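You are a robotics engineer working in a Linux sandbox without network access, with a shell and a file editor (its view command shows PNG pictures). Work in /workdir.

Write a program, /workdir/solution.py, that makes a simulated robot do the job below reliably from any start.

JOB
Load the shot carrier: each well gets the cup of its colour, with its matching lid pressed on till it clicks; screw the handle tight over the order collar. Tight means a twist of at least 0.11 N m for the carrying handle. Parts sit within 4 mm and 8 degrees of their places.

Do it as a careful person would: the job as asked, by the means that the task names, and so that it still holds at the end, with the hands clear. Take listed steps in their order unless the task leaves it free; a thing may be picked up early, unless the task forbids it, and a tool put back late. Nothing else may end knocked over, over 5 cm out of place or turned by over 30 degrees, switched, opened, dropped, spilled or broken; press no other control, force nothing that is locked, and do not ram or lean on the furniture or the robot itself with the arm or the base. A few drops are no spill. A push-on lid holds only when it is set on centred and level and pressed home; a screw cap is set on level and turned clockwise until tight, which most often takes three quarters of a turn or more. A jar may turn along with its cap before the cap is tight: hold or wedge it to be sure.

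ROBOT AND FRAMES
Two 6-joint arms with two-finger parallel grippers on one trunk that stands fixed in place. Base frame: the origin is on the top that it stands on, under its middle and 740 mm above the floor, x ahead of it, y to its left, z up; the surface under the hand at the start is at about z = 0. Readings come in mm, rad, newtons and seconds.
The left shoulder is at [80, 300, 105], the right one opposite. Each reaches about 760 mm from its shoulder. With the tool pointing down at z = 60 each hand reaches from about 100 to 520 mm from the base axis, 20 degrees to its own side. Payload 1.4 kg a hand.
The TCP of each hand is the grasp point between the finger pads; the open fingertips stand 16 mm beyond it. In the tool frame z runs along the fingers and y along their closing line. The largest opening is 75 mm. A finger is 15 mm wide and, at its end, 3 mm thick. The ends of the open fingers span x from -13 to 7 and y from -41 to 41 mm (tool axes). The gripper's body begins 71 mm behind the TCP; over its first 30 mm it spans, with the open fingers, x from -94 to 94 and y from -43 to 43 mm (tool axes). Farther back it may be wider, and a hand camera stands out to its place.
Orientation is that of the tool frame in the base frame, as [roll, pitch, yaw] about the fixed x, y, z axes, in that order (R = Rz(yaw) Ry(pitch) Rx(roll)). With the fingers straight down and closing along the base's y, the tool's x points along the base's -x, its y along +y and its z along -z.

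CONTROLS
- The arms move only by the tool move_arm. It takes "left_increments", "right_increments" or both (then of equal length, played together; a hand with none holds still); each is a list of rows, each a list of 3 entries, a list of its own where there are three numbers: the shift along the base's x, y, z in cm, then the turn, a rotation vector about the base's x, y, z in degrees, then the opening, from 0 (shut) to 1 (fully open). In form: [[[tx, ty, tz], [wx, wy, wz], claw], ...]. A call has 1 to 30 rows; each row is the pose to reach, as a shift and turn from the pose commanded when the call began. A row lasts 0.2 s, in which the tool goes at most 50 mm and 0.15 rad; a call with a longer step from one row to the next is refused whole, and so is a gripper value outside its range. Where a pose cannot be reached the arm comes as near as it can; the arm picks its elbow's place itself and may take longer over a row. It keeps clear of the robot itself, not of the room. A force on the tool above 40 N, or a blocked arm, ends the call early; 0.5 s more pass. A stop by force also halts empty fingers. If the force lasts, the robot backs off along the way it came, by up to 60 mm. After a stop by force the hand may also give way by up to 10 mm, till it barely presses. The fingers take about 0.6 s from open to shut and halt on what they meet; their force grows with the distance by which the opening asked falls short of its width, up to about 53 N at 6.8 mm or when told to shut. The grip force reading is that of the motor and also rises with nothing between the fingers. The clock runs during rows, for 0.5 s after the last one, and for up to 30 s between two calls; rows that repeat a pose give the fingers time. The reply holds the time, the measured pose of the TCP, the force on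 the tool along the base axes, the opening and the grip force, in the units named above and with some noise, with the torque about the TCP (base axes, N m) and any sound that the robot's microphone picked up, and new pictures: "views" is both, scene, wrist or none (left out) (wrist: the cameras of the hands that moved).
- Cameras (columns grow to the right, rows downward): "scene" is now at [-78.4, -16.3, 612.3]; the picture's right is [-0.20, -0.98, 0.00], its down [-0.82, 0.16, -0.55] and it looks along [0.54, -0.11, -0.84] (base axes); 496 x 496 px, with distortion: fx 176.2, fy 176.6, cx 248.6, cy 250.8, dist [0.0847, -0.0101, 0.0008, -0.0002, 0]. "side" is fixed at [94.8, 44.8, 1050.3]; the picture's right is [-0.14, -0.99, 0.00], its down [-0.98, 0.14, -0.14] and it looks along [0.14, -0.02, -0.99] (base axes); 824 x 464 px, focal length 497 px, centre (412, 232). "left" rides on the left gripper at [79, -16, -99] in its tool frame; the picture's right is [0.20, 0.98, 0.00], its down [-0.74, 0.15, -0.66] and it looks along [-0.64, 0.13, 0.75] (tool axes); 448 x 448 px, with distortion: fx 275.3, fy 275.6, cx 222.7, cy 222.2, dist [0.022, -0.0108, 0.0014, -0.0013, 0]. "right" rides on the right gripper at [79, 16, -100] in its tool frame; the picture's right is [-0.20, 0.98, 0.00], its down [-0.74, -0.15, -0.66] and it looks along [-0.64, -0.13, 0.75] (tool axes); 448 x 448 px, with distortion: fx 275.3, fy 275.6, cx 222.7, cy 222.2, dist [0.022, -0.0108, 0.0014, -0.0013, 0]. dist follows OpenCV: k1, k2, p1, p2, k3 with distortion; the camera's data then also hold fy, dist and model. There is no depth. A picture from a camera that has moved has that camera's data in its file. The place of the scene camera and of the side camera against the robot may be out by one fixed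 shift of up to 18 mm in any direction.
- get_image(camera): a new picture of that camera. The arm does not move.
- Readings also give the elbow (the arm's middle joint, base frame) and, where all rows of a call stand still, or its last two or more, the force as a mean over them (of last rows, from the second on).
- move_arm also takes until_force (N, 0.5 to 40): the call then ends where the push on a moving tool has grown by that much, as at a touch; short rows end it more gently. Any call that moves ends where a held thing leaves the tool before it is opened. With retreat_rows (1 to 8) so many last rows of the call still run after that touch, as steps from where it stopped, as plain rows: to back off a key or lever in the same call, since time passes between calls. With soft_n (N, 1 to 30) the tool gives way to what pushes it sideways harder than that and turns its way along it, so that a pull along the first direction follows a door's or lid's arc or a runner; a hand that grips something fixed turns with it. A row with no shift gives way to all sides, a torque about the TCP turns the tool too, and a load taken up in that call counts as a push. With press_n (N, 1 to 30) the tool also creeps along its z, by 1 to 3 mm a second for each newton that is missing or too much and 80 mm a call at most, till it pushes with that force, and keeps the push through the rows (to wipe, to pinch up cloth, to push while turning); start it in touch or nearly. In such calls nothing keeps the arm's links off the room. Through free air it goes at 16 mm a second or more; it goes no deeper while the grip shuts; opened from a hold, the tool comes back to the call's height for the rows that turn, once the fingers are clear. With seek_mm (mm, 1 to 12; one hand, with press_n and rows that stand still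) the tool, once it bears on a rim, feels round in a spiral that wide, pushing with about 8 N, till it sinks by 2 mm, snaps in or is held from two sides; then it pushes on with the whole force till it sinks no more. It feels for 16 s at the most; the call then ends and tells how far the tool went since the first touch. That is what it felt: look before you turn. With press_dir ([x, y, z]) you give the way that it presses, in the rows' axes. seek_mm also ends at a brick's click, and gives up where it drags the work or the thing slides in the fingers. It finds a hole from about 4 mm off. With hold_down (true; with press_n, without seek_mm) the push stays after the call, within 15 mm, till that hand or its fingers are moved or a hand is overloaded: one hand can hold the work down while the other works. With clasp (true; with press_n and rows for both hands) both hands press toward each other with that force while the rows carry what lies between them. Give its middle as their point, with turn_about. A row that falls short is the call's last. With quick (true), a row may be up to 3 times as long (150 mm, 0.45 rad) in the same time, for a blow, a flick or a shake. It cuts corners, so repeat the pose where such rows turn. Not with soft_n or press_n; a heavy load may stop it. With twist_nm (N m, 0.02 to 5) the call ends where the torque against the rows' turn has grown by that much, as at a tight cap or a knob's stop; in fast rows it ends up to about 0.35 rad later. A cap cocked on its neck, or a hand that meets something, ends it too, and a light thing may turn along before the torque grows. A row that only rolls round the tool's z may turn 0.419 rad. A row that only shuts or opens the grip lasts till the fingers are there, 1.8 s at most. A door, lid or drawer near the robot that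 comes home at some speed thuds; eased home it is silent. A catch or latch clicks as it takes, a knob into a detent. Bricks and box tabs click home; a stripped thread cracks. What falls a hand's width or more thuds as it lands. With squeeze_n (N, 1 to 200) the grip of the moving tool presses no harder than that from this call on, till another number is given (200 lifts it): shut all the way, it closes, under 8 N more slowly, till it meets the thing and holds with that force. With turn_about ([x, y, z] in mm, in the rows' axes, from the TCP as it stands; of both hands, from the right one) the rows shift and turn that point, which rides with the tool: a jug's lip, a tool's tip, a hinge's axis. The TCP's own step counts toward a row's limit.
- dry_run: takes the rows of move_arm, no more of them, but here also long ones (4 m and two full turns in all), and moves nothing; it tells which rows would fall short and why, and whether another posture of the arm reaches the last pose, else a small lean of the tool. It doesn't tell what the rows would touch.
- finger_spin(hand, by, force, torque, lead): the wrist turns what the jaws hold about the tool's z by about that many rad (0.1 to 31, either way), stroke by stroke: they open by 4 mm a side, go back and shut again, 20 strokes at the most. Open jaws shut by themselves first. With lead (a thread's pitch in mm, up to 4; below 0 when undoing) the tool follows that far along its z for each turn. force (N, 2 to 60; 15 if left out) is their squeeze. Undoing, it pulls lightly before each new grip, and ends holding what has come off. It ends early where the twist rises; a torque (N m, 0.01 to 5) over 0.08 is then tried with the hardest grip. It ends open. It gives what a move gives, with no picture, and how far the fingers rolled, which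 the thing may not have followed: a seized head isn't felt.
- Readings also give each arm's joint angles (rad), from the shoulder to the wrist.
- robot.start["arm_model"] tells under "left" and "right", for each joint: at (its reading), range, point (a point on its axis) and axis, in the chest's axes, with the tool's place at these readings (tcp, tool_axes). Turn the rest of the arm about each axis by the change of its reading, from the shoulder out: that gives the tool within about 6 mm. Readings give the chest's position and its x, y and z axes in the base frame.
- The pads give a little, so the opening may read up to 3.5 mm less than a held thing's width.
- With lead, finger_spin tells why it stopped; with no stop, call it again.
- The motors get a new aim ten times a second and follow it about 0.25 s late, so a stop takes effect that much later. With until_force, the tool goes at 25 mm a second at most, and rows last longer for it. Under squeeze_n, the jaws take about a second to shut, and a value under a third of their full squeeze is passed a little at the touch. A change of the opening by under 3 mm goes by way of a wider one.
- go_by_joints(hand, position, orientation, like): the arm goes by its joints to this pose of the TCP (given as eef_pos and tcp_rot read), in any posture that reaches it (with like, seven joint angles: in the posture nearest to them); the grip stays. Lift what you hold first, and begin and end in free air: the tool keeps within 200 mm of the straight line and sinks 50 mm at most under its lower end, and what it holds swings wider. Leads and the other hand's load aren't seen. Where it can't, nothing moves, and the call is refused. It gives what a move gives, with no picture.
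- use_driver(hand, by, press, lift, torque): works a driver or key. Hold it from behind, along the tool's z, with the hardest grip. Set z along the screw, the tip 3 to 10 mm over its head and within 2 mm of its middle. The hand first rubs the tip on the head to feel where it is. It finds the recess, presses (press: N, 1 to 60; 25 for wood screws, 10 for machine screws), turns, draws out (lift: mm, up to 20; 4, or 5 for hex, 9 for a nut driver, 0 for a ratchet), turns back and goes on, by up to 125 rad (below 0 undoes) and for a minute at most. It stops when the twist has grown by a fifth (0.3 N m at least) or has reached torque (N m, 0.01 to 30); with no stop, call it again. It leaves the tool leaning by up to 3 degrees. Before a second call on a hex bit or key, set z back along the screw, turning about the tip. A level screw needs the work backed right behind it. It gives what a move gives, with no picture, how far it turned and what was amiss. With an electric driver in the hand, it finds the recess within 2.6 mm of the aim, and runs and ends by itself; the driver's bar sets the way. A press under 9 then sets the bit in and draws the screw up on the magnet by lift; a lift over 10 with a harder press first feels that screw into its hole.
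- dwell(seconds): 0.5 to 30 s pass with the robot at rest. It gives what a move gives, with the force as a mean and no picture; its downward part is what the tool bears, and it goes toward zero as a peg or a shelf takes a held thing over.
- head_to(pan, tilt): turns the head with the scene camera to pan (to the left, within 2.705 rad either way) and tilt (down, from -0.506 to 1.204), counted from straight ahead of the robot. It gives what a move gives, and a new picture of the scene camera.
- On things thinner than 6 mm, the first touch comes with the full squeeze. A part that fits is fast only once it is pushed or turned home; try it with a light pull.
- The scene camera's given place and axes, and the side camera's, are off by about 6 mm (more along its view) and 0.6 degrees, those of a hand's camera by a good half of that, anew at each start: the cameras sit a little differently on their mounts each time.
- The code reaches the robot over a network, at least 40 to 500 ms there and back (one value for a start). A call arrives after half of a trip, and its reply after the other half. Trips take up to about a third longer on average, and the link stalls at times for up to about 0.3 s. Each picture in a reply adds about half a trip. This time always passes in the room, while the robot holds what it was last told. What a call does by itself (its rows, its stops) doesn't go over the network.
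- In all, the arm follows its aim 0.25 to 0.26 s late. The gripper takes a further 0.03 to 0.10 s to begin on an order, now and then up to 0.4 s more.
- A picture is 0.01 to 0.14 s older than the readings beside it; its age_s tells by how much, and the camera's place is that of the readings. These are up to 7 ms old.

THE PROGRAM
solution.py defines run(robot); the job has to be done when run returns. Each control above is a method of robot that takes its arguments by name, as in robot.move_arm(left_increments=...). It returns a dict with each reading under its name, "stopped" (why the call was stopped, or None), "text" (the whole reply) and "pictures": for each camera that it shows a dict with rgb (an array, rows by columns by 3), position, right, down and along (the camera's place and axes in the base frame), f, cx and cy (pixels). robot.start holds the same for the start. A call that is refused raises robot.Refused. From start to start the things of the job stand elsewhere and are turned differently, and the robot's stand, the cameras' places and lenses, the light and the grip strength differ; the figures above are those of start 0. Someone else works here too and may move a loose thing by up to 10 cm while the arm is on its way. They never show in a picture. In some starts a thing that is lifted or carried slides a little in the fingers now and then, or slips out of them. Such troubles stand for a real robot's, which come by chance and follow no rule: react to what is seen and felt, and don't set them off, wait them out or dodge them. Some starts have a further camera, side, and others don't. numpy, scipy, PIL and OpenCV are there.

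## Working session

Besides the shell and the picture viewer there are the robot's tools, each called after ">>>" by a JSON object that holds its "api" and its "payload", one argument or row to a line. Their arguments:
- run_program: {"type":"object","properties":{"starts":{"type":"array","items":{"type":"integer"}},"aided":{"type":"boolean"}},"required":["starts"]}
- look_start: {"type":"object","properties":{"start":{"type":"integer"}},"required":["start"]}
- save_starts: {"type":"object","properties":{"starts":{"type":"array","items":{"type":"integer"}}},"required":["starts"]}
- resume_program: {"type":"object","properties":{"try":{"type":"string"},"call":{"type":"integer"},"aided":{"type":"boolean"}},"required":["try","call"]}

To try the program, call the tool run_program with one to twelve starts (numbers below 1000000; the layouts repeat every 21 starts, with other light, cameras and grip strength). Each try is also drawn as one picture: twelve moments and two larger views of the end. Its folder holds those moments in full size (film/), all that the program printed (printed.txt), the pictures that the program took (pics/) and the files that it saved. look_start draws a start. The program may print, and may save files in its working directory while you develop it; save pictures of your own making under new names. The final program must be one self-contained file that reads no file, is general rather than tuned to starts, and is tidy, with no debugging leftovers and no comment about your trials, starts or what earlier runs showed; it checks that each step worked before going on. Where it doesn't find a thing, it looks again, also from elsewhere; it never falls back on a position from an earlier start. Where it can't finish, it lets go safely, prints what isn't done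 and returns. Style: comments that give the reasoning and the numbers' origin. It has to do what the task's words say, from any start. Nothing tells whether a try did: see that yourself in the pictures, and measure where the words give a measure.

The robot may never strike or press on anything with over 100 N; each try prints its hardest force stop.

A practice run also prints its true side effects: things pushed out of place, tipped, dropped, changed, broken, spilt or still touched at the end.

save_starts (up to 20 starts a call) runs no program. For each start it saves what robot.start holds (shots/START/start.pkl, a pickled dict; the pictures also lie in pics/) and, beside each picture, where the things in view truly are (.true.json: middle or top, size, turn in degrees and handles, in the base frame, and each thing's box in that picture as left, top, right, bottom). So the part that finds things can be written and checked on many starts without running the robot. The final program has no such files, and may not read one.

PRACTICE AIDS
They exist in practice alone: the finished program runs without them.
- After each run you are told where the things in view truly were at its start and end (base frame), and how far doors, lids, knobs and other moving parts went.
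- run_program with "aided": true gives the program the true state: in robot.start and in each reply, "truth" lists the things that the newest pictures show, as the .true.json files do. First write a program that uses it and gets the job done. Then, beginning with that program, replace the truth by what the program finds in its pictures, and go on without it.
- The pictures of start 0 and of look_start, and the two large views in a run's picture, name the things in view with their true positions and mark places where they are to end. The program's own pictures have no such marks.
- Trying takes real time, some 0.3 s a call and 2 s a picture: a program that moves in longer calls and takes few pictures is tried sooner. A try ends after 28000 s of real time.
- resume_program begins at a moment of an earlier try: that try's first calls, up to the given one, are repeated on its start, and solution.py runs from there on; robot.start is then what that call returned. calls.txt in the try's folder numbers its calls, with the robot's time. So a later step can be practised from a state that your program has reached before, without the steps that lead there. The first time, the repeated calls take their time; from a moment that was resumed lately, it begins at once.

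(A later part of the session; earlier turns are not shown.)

```bash
cd /workdir; wc -l src/*.py; cat src/a_head.py src/b_kin.py src/c_parts.py
```

```text
  118 src/a_head.py
   57 src/b_kin.py
   40 src/c_parts.py
  206 src/d_vision.py
  175 src/e_arm.py
  153 src/f_room.py
  113 src/g_find.py
  157 src/h_survey.py
  161 src/i_job.py
   10 src/z_run.py
 1190 total
"""Load the shot carrier in the leaflet's order: collar, cups, lids, handle.

Lengths are mm, angles rad, forces N.  The working frame has the table top at z = 0.

The arms' readings are some degrees off and their joints stick, while the collar and the
handle leave about 1 mm of play on the stud.  So each arm first calibrates itself on the
carrier, every pick and every placing is aimed with the hand's own camera, and every fine
move ends in a small dying shake that frees the joints from their friction.
"""
import copy
import functools
import itertools
from collections import namedtuple

import cv2
import numpy as np
from scipy.spatial.distance import cdist
from scipy.spatial.transform import Rotation

DEG = np.pi / 180
UP = np.array([0.0, 0.0, 1.0])


class Failed(Exception):
    """A step did not work; the message says what was seen or felt."""


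# ---------------------------------------------------------------------------- geometry

def rot(vector):
    return Rotation.from_rotvec(vector).as_matrix()


def rotvec(matrix):
    return Rotation.from_matrix(matrix).as_rotvec()


def rot_x(a):
    c, s = np.cos(a), np.sin(a)
    return np.array([[1, 0, 0], [0, c, -s], [0, s, c]])


def rot_y(a):
    c, s = np.cos(a), np.sin(a)
    return np.array([[c, 0, s], [0, 1, 0], [-s, 0, c]])


def rot_z(a):
    c, s = np.cos(a), np.sin(a)
    return np.array([[c, -s, 0], [s, c, 0], [0, 0, 1]])


def norm(v):
    return np.linalg.norm(v, axis=-1)


def unit(v):
    return v / (norm(v)[..., None] + 1e-12)


def wrap(angle):
    return (angle + np.pi) % (2 * np.pi) - np.pi


def heading(angle):
    return np.array([np.cos(angle), np.sin(angle), 0.0])


def turn_between(a, b):
    """The shortest rotation that takes the unit vector a to b."""
    return rot(unit(np.cross(a, b)) * np.arccos(np.clip(a @ b, -1, 1)))


def circle(radius, z, count, first=0.0, last=360.0):
    """Points on a level arc; its ends are given in degrees."""
    a = (first + (last - first) * (np.arange(count) + 0.5) / count) * DEG
    return np.c_[radius * np.cos(a), radius * np.sin(a), np.full(count, float(z))]


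class Pose:
    """A rigid transform: position p and rotation R."""

    def __init__(self, p=(0, 0, 0), R=np.eye(3)):
        self.p, self.R = np.array(p, float), R

    def __mul__(self, other):
        return Pose(self.p + self.R @ other.p, self.R @ other.R)

    def __call__(self, points):
        return np.asarray(points, float) @ self.R.T + self.p

    def inverse(self):
        return Pose(-self.R.T @ self.p, self.R.T)

    def shifted(self, shift):
        return Pose(self.p + shift, self.R)

    def raised(self, height):
        return self.shifted(height * UP)

    def toward(self, other, share):
        return Pose(self.p + share * (other.p - self.p), rot(share * rotvec(other.R @ self.R.T)) @ self.R)

    def lean(self):
        """Angle between its z axis and the vertical."""
        return np.arccos(np.clip(self.R[2, 2], -1, 1))


def tool_axes(yaw, tilt):
    """Jaws level, the camera looking toward yaw, the fingers pointing forward of straight down by tilt."""
    return rot_z(yaw) @ rot_y(np.pi - tilt)


def yaw_and_tilt(R):
    yaw = np.arctan2(-R[0, 1], R[1, 1])
    return yaw, np.arctan2(R[:, 2] @ heading(yaw), -R[2, 2])


# ---------------------------------------------------------------------------- kinematics

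# Link lengths and joint ranges are those of robot.start["arm_model"], without its dummy joint.
SIDE = {"left": 1.0, "right": -1.0}
SHOULDER_OUT, UPPER_ARM, FOREARM, FOREARM_BEND, WRIST = 20.0, 264.0, 252.2, 0.2401, 74.0
WRIST_TO_TCP = np.array([44.0, 0.0, 166.3])
JOINT_LOW = np.array([-2.583, -1.536, 0.035, -1.536, 0.035, -2.059])
JOINT_HIGH = np.array([3.019, 2.059, 3.054, 1.536, 3.107, 2.059])


def arm_base(hand):
    """Where the arm's first axis passes shoulder height."""
    return np.array([60.0, 300.0 * SIDE[hand], 105.0])


def chain(hand, q):
    """The tool's pose and the points shoulder, elbow, the forearm's corner, first and second wrist joint."""
    side = SIDE[hand]
    R = rot_z(-side * q[0])
    points = [arm_base(hand) + R[:, 0] * SHOULDER_OUT]
    for length, pitch in ((UPPER_ARM, q[1]), (FOREARM * np.sin(FOREARM_BEND), q[1] + q[2] - np.pi / 2),
                          (FOREARM * np.cos(FOREARM_BEND), q[1] + q[2]), (WRIST, q[1] + q[2] + q[3])):
        points.append(points[-1] + length * (np.sin(pitch) * R[:, 0] + np.cos(pitch) * UP))
    R = R @ rot_y(q[1] + q[2] + q[3]) @ rot_x(side * (np.pi / 2 - q[4])) @ rot_z(-side * q[5])
    return Pose(points[-1] + R @ WRIST_TO_TCP, R), np.array(points)


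def forward(hand, q):
    return chain(hand, q)[0]


def inverse(hand, pose):
    """Elbow-up joint angles for a tool pose, whatever their ranges; None beyond the arm's length."""
    side = SIDE[hand]
    wrist = pose(-WRIST_TO_TCP) - arm_base(hand)
    bearing = np.arctan2(wrist[1], wrist[0])
    M = rot_z(-bearing) @ pose.R
    pitch = np.arctan2(M[0, 2], M[2, 2]) % (2 * np.pi)
    out = np.hypot(wrist[0], wrist[1]) - SHOULDER_OUT - WRIST * np.sin(pitch)
    up = wrist[2] - WRIST * np.cos(pitch)
    cos_elbow = (out ** 2 + up ** 2 - UPPER_ARM ** 2 - FOREARM ** 2) / (2 * UPPER_ARM * FOREARM)
    if abs(cos_elbow) > 1:
        return None
    elbow = np.arccos(cos_elbow)
    shoulder = np.arctan2(out, up) - np.arctan2(FOREARM * np.sin(elbow), UPPER_ARM + FOREARM * cos_elbow)
    elbow += FOREARM_BEND
    return np.array([-side * bearing, shoulder, elbow, pitch - shoulder - elbow,
                     np.pi / 2 + side * np.arcsin(np.clip(M[1, 2], -1, 1)), -side * np.arctan2(M[1, 0], M[1, 1])])


def joint_margin(q):
    """Distance from the nearest joint limit; the last 10 mm of the arm's length count as 0.05 rad."""
    if q is None:
        return -1.0
    return min((q - JOINT_LOW).min(), (JOINT_HIGH - q).min(), 0.32 * (q[2] - FOREARM_BEND) * abs(q[2] - FOREARM_BEND))


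# ---------------------------------------------------------------------------- the parts

# Every part is a stack of upright cylinders about its foot.  The sizes were measured by fitting
# these outlines to pictures from many sides.  `stuff` names the look of the surface: edges of
# "shiny" stuff have no fixed colour, "plain" stuff only hides what lies behind it, and beside
# "murky" stuff no edge is trusted at all.
Solid = namedtuple("Solid", "stuff radius bottom top bore x y", defaults=(0.0, 0.0, 0.0))

COLOURS = ("red", "green", "yellow", "blue")
DECK, WELL_TOP, STUD_TOP, WELL_CIRCLE = 16.0, 32.0, 49.0, 50.0
CUP_HEIGHT, DRINK_LEVEL, LID_HEIGHT, COLLAR_HEIGHT, HANDLE_HEIGHT = 52.0, 42.0, 11.0, 20.0, 104.0


def part_solids(kind, colour=None):
    if kind == "cup":
        return [Solid(colour, 22.4, DRINK_LEVEL - 0.05, DRINK_LEVEL), Solid("plain", 21.0, 0, DRINK_LEVEL - 0.05),
                Solid("shiny", 25.0, 50.3, 51.7, 23.2)]
    if kind == "lid":
        return [Solid(colour, 28.0, 0, LID_HEIGHT)]
    if kind == "collar":
        return [Solid("shiny", 13.7, 0, COLLAR_HEIGHT, 5.0), Solid("plain", 5.0, 0, COLLAR_HEIGHT - 0.05)]
    if kind == "handle":
        return [Solid("black", 15.6, 88.0, HANDLE_HEIGHT), Solid("shiny", 6.0, 16.0, 88.0), Solid("shiny", 11.0, 0, 16.0)]
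    return [Solid("white", 28.0, 0, 5.0), Solid("murky", 4.0, 5.0, 20.0)]


def carrier_solids(wells):
    """The empty carrier; wells maps each colour to its well's middle in the carrier's frame."""
    solids = [Solid("black", 78.9, 0, DECK - 2), Solid("black", 77.0, DECK - 2, DECK), Solid("murky", 4.5, DECK, STUD_TOP)]
    for colour, (x, y, _) in wells.items():
        solids += [Solid(colour, 26.25, DECK, WELL_TOP - 2, 21.75, x, y),
                   Solid(colour, 26.25, WELL_TOP - 2, WELL_TOP, 22.9, x, y)]
    return solids


def moved_solids(solids, shift):
    return [s._replace(x=s.x + shift[0], y=s.y + shift[1], bottom=s.bottom + shift[2], top=s.top + shift[2])
            for s in solids]
```

```bash
cd /workdir; cat src/d_vision.py src/e_arm.py
```

```text
# ---------------------------------------------------------------------------- pictures

TABLE_RGB = np.float32([180, 145, 115])  # every picture is balanced so that the table has this colour


def ramp(value, low, high):
    return np.clip((value - low) / (high - low), 0, 1)


def likeness(rgb, stuff):
    """How much balanced colours look like a stuff, from 0 to 1."""
    r, g, b = (rgb[..., k] + 8 for k in range(3))
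    warm, mellow = np.log(r / g), np.log(g / b)  # both about 0.22 on the table, 0.3 in its shadows
    if stuff == "red":
        return ramp(warm - 0.5 * np.abs(mellow), 0.25, 0.6)
    if stuff == "green":
        return ramp(-warm, 0.0, 0.4) * ramp(mellow, -0.05, 0.15)
    if stuff == "yellow":
        return ramp(mellow - warm, 0.12, 0.55) * ramp(warm, -0.2, -0.05)
    if stuff == "blue":
        return ramp(-mellow, 0.12, 0.45)
    if stuff == "white":
        return ramp(warm + mellow, 0.36, 0.18) * ramp(b, 100, 150)
    if stuff == "table":
        return ramp(np.hypot(warm - 0.24, mellow - 0.26), 0.22, 0.12) * ramp(g, 45, 70)
    if stuff == "paper":
        return ramp(b, 110, 170) * ramp(warm, 0.19, 0.12)
    # Black plastic turns grey under a lamp, but never as warm as the table's shadows.
    return ramp(np.maximum(r, g) + 130 * np.clip(np.abs(warm + mellow), 0, 0.4), 170, 110)


def sample(image, pixels):
    pixels = np.asarray(pixels, np.float32)
    return cv2.remap(image, pixels[..., 0], pixels[..., 1], cv2.INTER_LINEAR, borderMode=cv2.BORDER_REPLICATE)


class View:
    """A colour-balanced picture, its camera, and a mask of what the robot hides in it."""

    def __init__(self, picture):
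        rgb = np.asarray(picture["rgb"], np.float32)
        r, g, b = (rgb[::3, ::3, k] + 1 for k in range(3))
        table = (r / g > 1.08) & (r / g < 1.45) & (b / g > 0.68) & (b / g < 0.92) & (r / b > 1.24) & (g > 60)
        if table.sum() > 500:
            rgb = rgb * TABLE_RGB / np.percentile(rgb[::3, ::3][table], 65, axis=0).astype(np.float32)
        self.rgb = rgb
        axes = np.column_stack([picture["right"], picture["down"], picture["along"]])
        self.pose = Pose(picture["position"], Rotation.from_matrix(axes).as_matrix())
        self.focal = np.array([picture["f"], picture.get("fy", picture["f"])])
        self.middle = np.array([picture["cx"], picture["cy"]]) - 0.5
        self.lens = np.array(picture.get("dist", np.zeros(5)), float)
        self.hidden = np.ones(rgb.shape[:2], np.float32)
        self.hidden[3:-3, 3:-3] = 0
        self.maps = {}

    def like(self, stuff):
        if stuff not in self.maps:
            self.maps[stuff] = likeness(self.rgb, stuff).astype(np.float32)
        return self.maps[stuff]

    def distort(self, x, y):
        k1, k2, p1, p2, k3 = self.lens
        r = x * x + y * y
        gain = 1 + r * (k1 + r * (k2 + r * k3))
        return x * gain + 2 * p1 * x * y + p2 * (r + 2 * x * x), y * gain + p1 * (r + 2 * y * y) + 2 * p2 * x * y

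    def project(self, points):
        local = (np.asarray(points, float) - self.pose.p) @ self.pose.R
        # Clipped outside the picture, where the lens polynomial would fold back into it.
        flat = np.clip(local[..., :2] / np.maximum(local[..., 2:], 1e-3), -1.7, 1.7)
        return np.stack(self.distort(flat[..., 0], flat[..., 1]), -1) * self.focal + self.middle

    def rays(self, pixels):
        seen = (np.asarray(pixels, float) - self.middle) / self.focal
        flat = seen.copy()
        for _ in range(6):
            flat += seen - np.stack(self.distort(flat[..., 0], flat[..., 1]), -1)
        return unit(np.concatenate([flat, np.ones_like(flat[..., :1])], -1)) @ self.pose.R.T

    def on_level(self, pixels, z):
        rays = self.rays(pixels)
        return self.pose.p + rays * ((z - self.pose.p[2]) / np.minimum(rays[..., 2], -1e-3))[..., None]

    def hide(self, points):
        """Mask the convex body with these corners, and three pixels round it."""
        hull = cv2.convexHull(self.project(points).round().astype(np.int32))
        cv2.fillConvexPoly(self.hidden, hull, 1.0)
        cv2.polylines(self.hidden, [hull], True, 1.0, 6)


# ---------------------------------------------------------------------------- outline fitting

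Fit = namedtuple("Fit", "pose share count")  # share and count of the outline's points that lie on an edge


def first_hit(solids, eye, rays):
    """For each ray the stuff that it meets first ("" for none)."""
    nearest, stuff = np.full(len(rays), np.inf), np.full(len(rays), "", "U8")
    flat = np.maximum(rays[:, 0] ** 2 + rays[:, 1] ** 2, 1e-12)
    rise = np.where(np.abs(rays[:, 2]) < 1e-9, 1e-9, rays[:, 2])
    for s in solids:
        offset = eye[:2] - [s.x, s.y]
        closest = -(rays[:, :2] @ offset) / flat
        miss = offset @ offset / flat - closest ** 2
        outer, inner = (np.sqrt(np.maximum(r * r / flat - miss, 0)) for r in (s.radius, s.bore))
        ends = np.sort([(s.bottom - eye[2]) / rise, (s.top - eye[2]) / rise], axis=0)
        enter, leave = np.maximum(ends[0], closest - outer), np.minimum(ends[1], closest + outer)
        enter = np.where(np.abs(enter - closest) < inner, closest + inner, enter)
        hit = (enter < leave) & (enter > 0) & (enter < nearest)
        nearest[hit], stuff[hit] = enter[hit], s.stuff
    return stuff


def outline(view, solids, pose):
    """The visible borders between stuffs: model points, their pixels, outward normals and stuffs."""
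    eye = pose.inverse()(view.pose.p)
    points, tangents, stuffs = [], [], []
    for s in solids:
        if s.stuff in ("plain", "murky"):
            continue
        lines = [circle(r, z, int(20 + 1.6 * r)) for r in (s.radius, s.bore) if r
                 for z in ([s.top, s.bottom] if s.top - s.bottom > 0.1 else [s.top])]
        along = [unit(np.cross(UP, line)) for line in lines]
        dx, dy = eye[:2] - [s.x, s.y]
        if np.hypot(dx, dy) > s.radius:
            heights = np.arange(s.bottom + 2, s.top - 1, 2.5)[:, None]
            for side in (-1, 1):
                angle = np.arctan2(dy, dx) + side * np.arccos(s.radius / np.hypot(dx, dy))
                lines.append(s.radius * heading(angle) + heights * UP)
                along.append(np.ones_like(heights) * UP)
        points.append(np.vstack(lines) + [s.x, s.y, 0])
        tangents += along
        stuffs += [s.stuff] * len(points[-1])
    points, stuffs = np.vstack(points), np.array(stuffs)
    pixels = view.project(pose(points))
    normals = unit((view.project(pose(points + 0.2 * np.vstack(tangents))) - pixels)[:, ::-1] * [-1, 1])
    far_a, a, b, far_b = (first_hit(solids, eye, view.rays(pixels + step * normals) @ pose.R)
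                          for step in (-2.2, -0.4, 0.4, 2.2))
    keep = (a != b) & (a == far_a) & (b == far_b) & ((a == stuffs) | (b == stuffs)) & (a != "murky") & (b != "murky")
    keep &= sample(view.hidden, pixels[None])[0] < 0.01
    normals[b == stuffs] *= -1
    return points[keep], pixels[keep], normals[keep], stuffs[keep]


def find_edges(view, pixels, normals, stuffs, reach):
    """Search up to `reach` pixels along each normal for the place where its stuff ends."""
    def across(centres, steps):
        return sample(view.rgb, centres[:, None] + steps[:, None] * normals[:, None])

    steps = np.arange(-reach - 1.5, reach + 1.6, 0.5)
    colours = across(pixels, steps)
    inner = (colours[:, :-6] + colours[:, 1:-5]) / 2
    outer = (colours[:, 6:] + colours[:, 5:-1]) / 2
    contrast = np.log((inner + 15) / (outer + 15))
    drop = np.minimum(norm(contrast) + 3 * norm(contrast - contrast.mean(-1, keepdims=True)), 2.5)
    for stuff in set(stuffs) - {"shiny"}:
        rows = stuffs == stuff
        fall = likeness(inner[rows], stuff) - likeness(outer[rows], stuff)
        if stuff in ("white", "black"):
            fall += contrast[rows][..., 2] if stuff == "white" else -contrast[rows][..., 0]
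        drop[rows] *= ramp(fall, 0, 0.4)
    steps = steps[3:-3]
    best = (drop * (1 - 0.5 * (steps / reach) ** 2)).argmax(1)
    edges = pixels + steps[best, None] * normals
    # The edge lies where the colour is half way; in linear light, or bright things would look too large.
    for _ in range(2):
        light = across(edges, np.arange(-2.5, 2.6, 0.5)) ** 2
        light -= 0.6 * light.mean(-1, keepdims=True)
        inner, outer = light[:, :2].mean(1, keepdims=True), light[:, -2:].mean(1, keepdims=True)
        inside = ((light[:, 2:-2] - outer) * (inner - outer)).sum(-1) / (((inner - outer) ** 2).sum(-1) + 1)
        edges += np.clip((inside.sum(1) - 3.5) / 2, -0.7, 0.7)[:, None] * normals
    return edges, drop[np.arange(len(best)), best] > 0.2


def fit_outline(view, solids, guess, shift_sd, turn_sd, reaches=(7, 4, 2.5, 2), pivot=(0, 0, 0), start=None):
    """Move a model from `start` until its outline lies on the picture's edges.

    shift_sd and turn_sd tell how far it may be from `guess`, along and about the frame's axes.
    """
    prior = 1 / np.r_[np.ones(3) * shift_sd, np.ones(3) * turn_sd].clip(1e-6) ** 2
    centre = guess(pivot)

    def posed(x):
        turn = rot(x[3:])
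        return Pose(centre + x[:3] + turn @ (guess.p - centre), turn @ guess.R)

    x = np.zeros(6) if start is None else np.r_[start(pivot) - centre, rotvec(start.R @ guess.R.T)]
    for reach in reaches:
        points, pixels, normals, stuffs = outline(view, solids, posed(x))
        if len(points) < 10:
            return Fit(guess, 0.0, 0)
        edges, found = find_edges(view, pixels, normals, stuffs, reach)

        def misses(x):
            return ((view.project(posed(x)(points)) - edges) * normals).sum(1)

        slopes = np.array([(misses(x + 1e-4 * e) - misses(x)) / 1e-4 for e in np.eye(6)]).T
        for scale in (0.6, 0.35, 0.22, 0.22):
            weights = found / (1 + (misses(x) / (scale * reach)) ** 2)
            # Neighbouring edges err together: they count as 30 independent ones, good to 0.3 pixels.
            weighted = slopes.T * weights * min(1, 30 / len(points)) / 0.3 ** 2
            x -= np.linalg.solve(weighted @ slopes + np.diag(prior), weighted @ misses(x) + prior * x)
    matched = found & (np.abs(misses(x)) < 1)
    return Fit(posed(x), matched.mean(), int(matched.sum()))


# ---------------------------------------------------------------------------- an arm

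WIDE = 75.0  # the largest opening
# Corners of a finger as (x, distance from its pad, z) in the tool frame, read off the hand pictures.
FINGER = np.array([[8, 0, 15], [8, 3.5, 15], [-6, 0, 16], [10, 0, -74], [10, 24, -66], [-85, 0, -66]])
FINGER_APEX = np.array([6.0, 1.6, 14.0])
# A shake of about twice the joints' dead band (4 to 7 mrad), mixed so that little of it reaches the tool.
SHAKE = 0.014 * np.array([0.5, 0.6, -1, 1.5, 1, 1])
# How far an arm may be from its readings: six joint offsets, the lean and the shift of its base, its
# reach, and the turn of the camera on its mount.
ERROR_SD = np.r_[[3 * DEG] * 6, [1 * DEG] * 2, 20, 20, 5, 5, [0.35 * DEG] * 3]


class Arm:
    """Moves one arm in the working frame, correcting for what it has learned of its own errors."""

    def __init__(self, robot, hand):
        self.robot, self.hand = robot, hand
        self.error = np.zeros(len(ERROR_SD))
        self.take(robot.start)
        self.command = self.reading
        self.opening = WIDE
        self.mount = self.reading.inverse() * View(robot.start["pictures"][hand]).pose
        self.held = None  # the thing between the fingers
        self.grip = None  # its pose in the tool frame

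    def take(self, reply):
        self.reply = reply
        self.reading = Pose(reply[self.hand + "_eef_pos"],
                            Rotation.from_euler("xyz", reply[self.hand + "_tcp_rot"]).as_matrix())
        self.width = reply[self.hand + "_grip_width"]
        self.joints = inverse(self.hand, self.reading)  # finer than the joint readings
        if self.joints is None:
            self.joints = np.delete(reply[self.hand + "_joint angles"], 2)

    # What the readings mean

    def pose_at(self, joints, error=None):
        """Where the tool truly is when the joints read so."""
        error = self.error if error is None else error
        pose = forward(self.hand, joints + error[:6])
        foot = arm_base(self.hand) * [1, 1, 0]
        reach = error[11] * heading(-SIDE[self.hand] * joints[0])
        return Pose(foot + error[8:11], rot_y(error[7]) @ rot_x(error[6])) * pose.shifted(reach - foot)

    def joints_for(self, pose):
        """The joint readings that put the tool at a pose; None beyond the arm's length."""
        foot = arm_base(self.hand) * [1, 1, 0]
        base = Pose(foot + self.error[8:11], rot_y(self.error[7]) @ rot_x(self.error[6]))
        local = base.inverse() * pose
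        reach = self.error[11] * unit(local(-WRIST_TO_TCP) * [1, 1, 0])
        joints = inverse(self.hand, local.shifted(foot - reach))
        return None if joints is None else joints - self.error[:6]

    @property
    def pose(self):
        return self.pose_at(self.joints)

    # Moving

    def send(self, path, **options):
        """One move_arm call through a list of joint readings."""
        goals = [forward(self.hand, joints) for joints in path]
        rows = [[((g.p - self.command.p) / 10).tolist(), (rotvec(g.R @ self.command.R.T) / DEG).tolist(),
                 float(self.opening / WIDE)] for g in goals]
        self.take(self.robot.move_arm(**{self.hand + "_increments": rows}, **options))
        self.command = self.reading if self.reply["stopped"] else goals[-1]
        return self.reply

    def follow(self, path):
        """Go through any number of joint readings, with rows put in where a step is too long for one."""
        rows = [self.aimed_joints()]
        for joints in path:
            step = forward(self.hand, rows[-1]).inverse() * forward(self.hand, joints)
            rows += list(np.linspace(rows[-1], joints, int(max(norm(step.p) / 40, norm(rotvec(step.R)) / 0.12)) + 2)[1:])
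        for part in np.array_split(rows[1:], (len(rows) + 28) // 30):
            if self.send(part)["stopped"]:
                raise Failed(f"the {self.hand} arm was stopped: {self.reply['stopped']}")

    def reach(self, pose):
        joints = self.joints_for(pose)
        if joint_margin(joints) < 0:
            raise Failed(f"the {self.hand} arm does not reach {pose.p.round()}")
        return joints

    def aimed_joints(self):
        joints = inverse(self.hand, self.command)
        return self.joints if joints is None else joints

    def aim(self):
        """The pose that the motors are now heading for."""
        return self.pose_at(self.aimed_joints())

    def glide(self, goal, step=12.0, shake=0.0, calm=0, **options):
        """Go straight to goal, `step` mm a row, shaking on the way and then less and less for `calm` rows."""
        start = self.aim()
        count = int(max(norm(goal.p - start.p) / step, norm(rotvec(goal.R @ start.R.T)) / 0.06)) + 1
        count = min(count, 30 - calm)
        path = [self.reach(start.toward(goal, (k + 1) / count)) for k in range(count)]
        sizes = [shake] * count + list(np.linspace(shake or 1, 0, calm))
        path += path[-1:] * calm
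        return self.send([q + SHAKE * size * (-1) ** k for k, (q, size) in enumerate(zip(path, sizes))], **options)

    def settle(self, goal, step=12.0):
        """Come to rest at goal, in free air, to about 0.3 mm."""
        if self.glide(goal, step, calm=10)["stopped"]:
            raise Failed(f"the {self.hand} hand met something: {self.reply['stopped']}")
        log("   settle", self.hand, (self.reading.p - self.command.p).round(1), (1000 * (self.joints - self.aimed_joints())).round())  # DEV
        self.command = self.reading  # free of friction, the arm stands where it is commanded

    def stay(self, rows=1, **options):
        row = [[0, 0, 0], [0, 0, 0], float(self.opening / WIDE)]
        self.take(self.robot.move_arm(**{self.hand + "_increments": [row] * rows}, **options))
        return self.reply

    def set_opening(self, opening, **options):
        self.opening = min(opening, WIDE)
        self.stay(3, **options)

    # Seeing

    def look(self):
        """A picture by the hand's camera, placed in the working frame, with the gripper masked."""
        view = View(self.stay(views="wrist")["pictures"][self.hand])
        view.joints = self.joints
        view.pose = self.mount
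        for side in (-1, 1):
            view.hide((FINGER + [0, self.width / 2, 0]) * [1, side, 1])
        view.hide([[x, y, z] for x in (-90, 0) for y in (-110, 0, 110) for z in (-64, -90)])
        view.pose = self.pose * self.mount
        return view

    def locate_camera(self, views):
        """Find the camera's place on the gripper from where the open fingertips show in its pictures."""
        # The dark fingers stay while the background changes, so a high percentile shows them alone.
        red = np.percentile([view.rgb[..., 0] for view in views], 70, axis=0).astype(np.float32)
        view = copy.copy(views[0])
        view.pose = self.mount
        tips = np.array([(FINGER_APEX + [0, WIDE / 2, 0]) * [1, side, 1] for side in (-1, 1)])
        seen = []
        for left, top in view.project(tips).astype(int) - 22:
            patch = cv2.resize(red[top:top + 56, left:left + 44], None, fx=4, fy=4, interpolation=cv2.INTER_CUBIC)
            dark = patch < (np.percentile(patch[-40:], 10) + np.median(patch[:120])) / 2
            labels = cv2.connectedComponents(dark.astype(np.uint8))[1]
            rows, columns = np.nonzero(labels == np.bincount(np.r_[0, labels[-1][dark[-1]]]).argmax())
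            apex = rows < rows.min() + 10
            seen.append([left + (columns[apex].mean() - 1.5) / 4, top + (rows[apex].mean() - 1.5) / 4])
        across = [np.eye(3) - np.outer(ray, ray) for ray in view.rays(seen)]
        place = np.linalg.solve(sum(across), across[0] @ tips[0] + across[1] @ tips[1])
        if norm(place - self.mount.p) < 10:  # the mounts vary by about 2 mm along each axis
            self.mount = Pose(place, self.mount.R)

    def calibrate(self, sightings):
        """Fit the arm's errors to (joint readings, a landmark's pose, its pose as seen from the camera)."""
        def misses(x):
            error = x * ERROR_SD
            mount = Pose(R=rot(error[12:] - self.error[12:])) * self.mount
            rows = []
            for joints, landmark, seen in sightings:
                placed = self.pose_at(joints, error) * mount * seen
                rows.append(np.r_[(placed.p - landmark.p) / 0.6, rotvec(placed.R @ landmark.R.T) / (0.25 * DEG)])
            return np.array(rows)

        x = self.error / ERROR_SD
        for tolerance in (np.inf, 6, 3, 3):
            now = misses(x)
            weights = np.repeat(1 / (1 + (norm(now) / tolerance) ** 2 / 6), 6)
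            slopes = np.array([(misses(x + 1e-3 * e) - now).ravel() / 1e-3 for e in np.eye(len(x))])
            x = x - np.linalg.solve(slopes * weights @ slopes.T + np.eye(len(x)), slopes * weights @ now.ravel() + x)
        left_over = norm(misses(x))
        self.mount = Pose(R=rot((x * ERROR_SD - self.error)[12:])) * self.mount
        self.error = x * ERROR_SD
        return left_over
```

```bash
cd /workdir; cat src/f_room.py src/g_find.py
```

```text
# ---------------------------------------------------------------------------- keeping clear

# Radius and height of the upright cylinder that holds each kind of thing.
BULK = {"cup": (25.0, CUP_HEIGHT), "lid": (28.0, LID_HEIGHT), "collar": (13.5, COLLAR_HEIGHT),
        "handle": (16.0, HANDLE_HEIGHT), "stand": (27.0, 20.0)}
LEAFLET_HALF, LEAFLET_LENGTH, LEAFLET_SLOPE, LEAFLET_TO_WALL = 210.0, 297.0, 63 * DEG, 210.0
# The head's mast with its clamp, and the arms' foot plates: x, y, radius, top.
FIXTURES = [(0, 0, 25, 700), (0, 0, 58, 45)] + [(60, side * y, 45, 12) for side in (-1, 1) for y in (230, 300, 370)]


class Thing:
    def __init__(self, kind, colour, place):
        self.kind, self.colour, self.place = kind, colour, np.array(place, float)
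        self.name = f"{colour} {kind}" if colour else kind
        self.solids = part_solids(kind, colour)
        self.radius, self.height = BULK[kind]
        self.seat = None  # its foot in the carrier's frame, once it is loaded


@functools.lru_cache(None)
def hand_balls(hand, opening):
    """Balls (x, y, z, radius) in the tool frame that cover fingers, gripper body and camera."""
    balls = [(x, y, -88, 22) for x in (-75, -45, -15) for y in (-42, 0, 42)]
    balls += [(-44, 0, -125, 42), (35, -10 * SIDE[hand], -115, 22), (81, -16 * SIDE[hand], -104, 25)]
    for z, back, thickness in ((13, -8, 4), (5, -14, 5), (-5, -21, 7), (-17, -30, 10), (-30, -40, 14),
                               (-45, -51, 18), (-60, -70, 26)):
        r = thickness / 2
        balls += [(x, side * (opening / 2 + r), z, r) for side in (-1, 1) for x in np.linspace(back + r, 8 - r, 4)]
    return np.array(balls)


def arm_balls(arm, joints, opening, load=None):
    """The same for the whole arm in the working frame; load is a thing and its pose in the tool frame."""
    pose = arm.pose_at(joints)
    ideal, (shoulder, elbow, corner, wrist, hub) = chain(arm.hand, joints + arm.error[:6])
    links = np.vstack([hub, np.linspace(wrist, corner, 6), np.linspace(elbow, shoulder, 6)]) + pose.p - ideal.p
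    balls = hand_balls(arm.hand, round(opening))
    balls = [np.c_[pose(balls[:, :3]), balls[:, 3]], np.c_[links, [40, 42, 40, 40, 40, 45, 52, 52, 45, 42, 42, 42, 55]]]
    if load:
        thing, grip = load
        rims = np.vstack([circle(r, z, 8) for r in (0.4 * thing.radius, thing.radius) for z in (0, thing.height / 2)])
        balls.insert(0, np.c_[(pose * grip)(rims), np.zeros(len(rims))])
    return np.vstack(balls)


class Room:
    """What stands on the table, and the ways of an arm between it."""

    def __init__(self, arms):
        self.arms = arms
        self.things = {}
        self.carrier = None  # its pose
        self.wells = {}
        self.leaflet = None  # pose of the middle of its lower edge, x toward the wall
        self.random = np.random.default_rng(0)

    def obstacles(self, arm, spare=(), tall=False):
        """A function that gives the least distance of some balls from everything but the things in spare.

        With tall, the whole table counts as being as high as the handle, wherever that may have been put.
        """
        posts = list(FIXTURES + np.r_[(arm.pose.p - arm.reading.p)[:2], 0, 0])
        posts += [(*t.place[:2], t.radius, t.place[2] + t.height) for t in self.things.values()
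                  if t not in spare and not any(t is a.held for a in self.arms.values())]
        if self.carrier and "carrier" not in spare:
            posts += [(*self.carrier([s.x, s.y, 0])[:2], s.radius, s.top) for s in carrier_solids(self.wells)]
        posts = np.array(posts, float)
        other = next(a for a in self.arms.values() if a is not arm)
        others = arm_balls(other, other.joints, other.width)

        def gap(balls):
            centres, radii = balls[:-2, :3], balls[:-2, 3]  # the last two are the shoulder, which stays put
            beside = norm(centres[:, None, :2] - posts[:, :2]) - posts[:, 2]
            above = centres[:, 2:] - posts[:, 3]
            gaps = np.where((beside > 0) & (above > 0), np.hypot(beside, above), np.maximum(beside, above)).min(1)
            gaps = np.minimum(gaps, (cdist(centres, others[:, :3]) - others[:, 3]).min(1))
            gaps[:-11] = np.minimum(gaps[:-11], norm(centres[:-11, :2] - balls[-1, :2]) - 45 + 99 * (centres[:-11, 2] > 200))
            # Fingers and their load are meant to come close to the table; the rest of the arm is not.
            gaps = np.minimum(gaps, centres[:, 2] + (-HANDLE_HEIGHT if tall else 100 * (radii < 20)))
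            if self.leaflet:
                x, y, z = self.leaflet.inverse()(centres).T
                sheet = np.max([z * np.cos(LEAFLET_SLOPE) - x * np.sin(LEAFLET_SLOPE), np.abs(y) - LEAFLET_HALF,
                                z - LEAFLET_LENGTH * np.sin(LEAFLET_SLOPE)], axis=0)
                gaps = np.minimum(gaps, np.minimum(sheet, LEAFLET_TO_WALL - x) - 10)
            return (gaps - radii).min()

        return gap

    def route(self, arm, goal, effort=4):
        """Joint readings along a free way to goal; with more effort, narrower ways will do."""
        load = (arm.held, arm.grip) if arm.held else None
        may_lean = not (arm.held and arm.held.kind == "cup")
        foot = arm_base(arm.hand) * [1, 1, 0]

        # Ways are straight in (bearing, radius, height, yaw from the bearing, tilt).
        def polar(pose):
            (x, y, z), (yaw, tilt) = pose.p - foot, yaw_and_tilt(pose.R)
            return np.array([np.arctan2(y, x), np.hypot(x, y), z, wrap(yaw - np.arctan2(y, x)), tilt])

        def joints_at(point):
            bearing, radius, height, yaw, tilt = point
            return arm.joints_for(Pose(foot + radius * heading(bearing) + height * UP, tool_axes(bearing + yaw, tilt)))

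        ends = np.array([polar(arm.aim()), polar(goal)])
        scale = np.array([max(*ends[:, 1], 300), 1, 1, 300, 300])

        def spread(corners, step, ease=False):
            lengths = np.r_[0, np.cumsum(norm(np.diff(corners, axis=0) * scale))]
            shares = np.linspace(0, 1, int(lengths[-1] / step) + 4)
            if ease:
                shares = (1 - np.cos(np.pi * shares)) / 2
            return np.array([np.interp(shares * lengths[-1], lengths, c) for c in np.transpose(corners)]).T

        def leaned(point):
            while may_lean and joint_margin(joints_at(point)) < 0.06 and point[4] < 65 * DEG:
                point = point + [0, 0, 0, 0, 4 * DEG]
            return point

        def detours(count):
            for height in (0, 100, 125, 150, 175, 200):
                for farthest in (900, 500, 440, 380, 300):
                    yield [leaned(np.array([p[0], min(p[1], farthest), max(height, p[2]), p[3], p[4]])) for p in ends]
            for _ in range(count):
                vias = ends + self.random.normal(size=(2, 5)) * [0.15, 70, 0, 0.4, 0]
                vias[:, 2] = np.maximum(ends[:, 2], self.random.uniform(80, 220, 2))
                lifts = ends + self.random.uniform(0, 50, (2, 1)) * [0, 0, 1, 0, 0]
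                yield [leaned(point) for point in (lifts[0], *vias, lifts[1])]

        def is_free(corners, gap, margin, at_ends):
            points = spread(corners, 18)[1:-1]
            for point in points[self.random.permutation(len(points))]:
                joints = joints_at(point)
                # The ends may lie close to things, so the gap need only grow on the way from them.
                needed = min(margin, *(at_ends - 2 + margin / 50 * norm((ends - point)[:, :2] * scale[:2])))
                if joint_margin(joints) < 0.005 or gap(arm_balls(arm, joints, arm.width, load)) < needed:
                    return False
            return True

        for tall, margin, count in ((True, 22, 0), (False, 35, 40), (False, 20, 200), (False, 8, 400))[:effort]:
            tests = [(gap, margin, np.array([gap(arm_balls(arm, q, arm.width, load)) for q in (arm.joints, arm.reach(goal))]))
                     for gap in [self.obstacles(arm, tall=t) for t in {tall, False}]]
            for vias in detours(count):
                corners = [ends[0], *vias, ends[1]]
                if all(is_free(corners, *test) for test in tests):
                    path = [joints_at(point) for point in spread(corners, 16 if load else 22, ease=True)[1:]]
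                    if all(joints is not None for joints in path):
                        return path
        raise Failed(f"no free way for the {arm.hand} arm to {goal.p.round()}")

    def travel(self, arm, goal):
        arm.follow(self.route(arm, goal))


# ---------------------------------------------------------------------------- finding things

def grid(*axes):
    return np.stack(np.meshgrid(*axes, indexing="ij"), -1).reshape(-1, len(axes)).astype(float)


def disc(radius, z):
    return np.vstack([circle(0.35 * radius, z, 4), circle(0.7 * radius, z, 8), circle(radius, z, 14)])


def agreement(views, probes, places):
    """How well a thing at each place (x, y, yaw) explains the pictures.

    A probe is (points of the thing, a stuff, a weight): the weight counts as far as they show that stuff.
    """
    scores = []
    for some in np.array_split(places, len(places) // 4000 + 1):
        score = np.zeros(len(some))
        for points, stuff, weight in probes:
            flat = (some[:, :1] + 1j * some[:, 1:2]) + np.exp(1j * some[:, 2:]) * (points[:, 0] + 1j * points[:, 1])
            spots = np.stack([flat.real, flat.imag, np.broadcast_to(points[:, 2], flat.shape)], -1)
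            shown, seen = 0, 0
            for view in views:
                pixels = view.project(spots)
                visible = 1 - sample(view.hidden, pixels)
                shown = shown + (sample(view.like(stuff), pixels) * visible).mean(1)
                seen = seen + visible.mean(1)
            score += weight * shown / (np.maximum(seen, 0.35) + 0.1)
        scores.append(score)
    return np.concatenate(scores)


def best_place(views, probes, places, steps):
    """The best of these places, refined from the steps between them down to an eighth; and its score."""
    for _ in range(4):
        leaders = places[np.argsort(-agreement(views, probes, places))[:6]]
        steps = np.array(steps) / 2
        places = (leaders[:, None] + grid(*[[-s, 0, s] if s else [0] for s in steps])).reshape(-1, 3)
    scores = agreement(views, probes, places)
    return places[scores.argmax()], scores.max()


def find_leaflet(views):
    """The leaning sheet: paper along its edges, bare table before it, no paper beside or above it."""
    def sheet(ups, sides):
        up, side = grid(ups, sides).T
        return np.c_[up * np.cos(LEAFLET_SLOPE), side, up * np.sin(LEAFLET_SLOPE)]

    across, upward = np.linspace(-195, 195, 14), np.linspace(15, 270, 7)
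    places = grid(np.arange(150, 800, 20), np.arange(-500, 501, 20), np.arange(-110, 111, 5) * DEG)
    for band, steps in ((18, (20, 20, 5 * DEG)), (6, (16, 16, 3 * DEG))):
        inside, outside = LEAFLET_HALF - band, LEAFLET_HALF + band
        probes = [(sheet([band], across), "paper", 1), (sheet([band], across), "table", -0.5),
                  (grid([-1.5 * band], across, [0]), "table", 1), (sheet([100, 200], across), "table", -1),
                  (sheet(upward, [-inside, inside]), "paper", 1), (sheet(upward, [-outside, outside]), "paper", -1)]
        place, score = best_place(views, probes, places, steps)
        places = place[None]
    return Pose([*place[:2], 0], rot_z(place[2])), score


def well_probes(middle, colour):
    return [(circle(24, WELL_TOP - 7, 12) + middle * [1, 1, 0], colour, 1 / 3),
            (circle(6, WELL_TOP - 7, 4) + middle * [1, 1, 0], colour, -1 / 3)]


def find_carrier(view, wells=None, near=None):
    """The black disc with three coloured rings: its pose, its wells and a score of about 1."""
    middle, span = ([400, 0, 0], 450) if near is None else (near * [1, 1, 0], 130)
    places = middle + grid(np.arange(-span, span, 8), np.arange(-span, span, 8), [0])
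    plate = [(disc(72, DECK), "table", -1), (disc(72, DECK), "black", 1), (circle(98, DECK / 2, 16), "black", -1)]
    plate += [(disc(66, WELL_TOP), colour, 1) for colour in COLOURS]
    places = places[np.argsort(-agreement([view], plate, places))[:40]]
    places = (places[:, None] + grid([-2, 2], [-2, 2], np.arange(0, 360, 6) * DEG)).reshape(-1, 3)
    if wells is None:
        middles = [WELL_CIRCLE * heading(angle * DEG) + DECK * UP for angle in (0, 120, 240)]
        rings = [{colour: agreement([view], well_probes(m, colour), places) for colour in COLOURS} for m in middles]
        order = max(itertools.permutations(COLOURS, 3), key=lambda o: sum(r[c] for r, c in zip(rings, o)).max())
        wells = dict(zip(order, middles))
    probes = [probe for colour, m in wells.items() for probe in well_probes(m, colour)]
    place, score = best_place([view], probes, places, (4, 4, 6 * DEG))
    return Pose([*place[:2], 0], rot_z(place[2])), wells, score


def part_probes(thing):
    """The top of a part shows its stuff, and what lies round it does not."""
    stuff, z, inner, outer = {"cup": (thing.colour, DRINK_LEVEL, 19, 28), "lid": (thing.colour, LID_HEIGHT - 4, 25, 34),
                              "collar": ("white", COLLAR_HEIGHT - 2, 11, 21), "stand": ("white", 4, 24, 32),
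                              "handle": ("black", HANDLE_HEIGHT - 8, 14, 27)}[thing.kind]
    return [(disc(inner, z), stuff, 1), (circle(outer, z, 16), stuff, -0.8), (circle(outer + 8, z, 12), "table", 0.2)]


def find_part(views, thing, allowed):
    """The best place for a part among those that show its stuff and pass the test `allowed`; and its score."""
    probes = part_probes(thing)
    top, stuff, _ = probes[0]
    spots = np.vstack([view.on_level(2 * np.argwhere((view.like(stuff) - view.hidden)[::2, ::2] > 0.6)[:, ::-1], top[0, 2])
                       for view in views])
    places = np.unique((spots * [1, 1, 0] / 7).round(), axis=0) * 7
    places = places[allowed(places)]
    return best_place(views, probes, places, (7, 7, 0)) if len(places) else (thing.place, 0.0)


def hide_part(view, thing, pose):
    for s in thing.solids:
        view.hide(pose(np.vstack([circle(s.radius + 1, z, 16) for z in (s.bottom, s.top)])))


def hide_arm(view, arm):
    for *centre, radius in arm_balls(arm, arm.joints, arm.width):
        if (centre - view.pose.p) @ view.pose.R[:, 2] > 2 * radius:
            view.hide(centre + circle(0.85 * radius + 4, 0, 10) @ view.pose.R.T)
```

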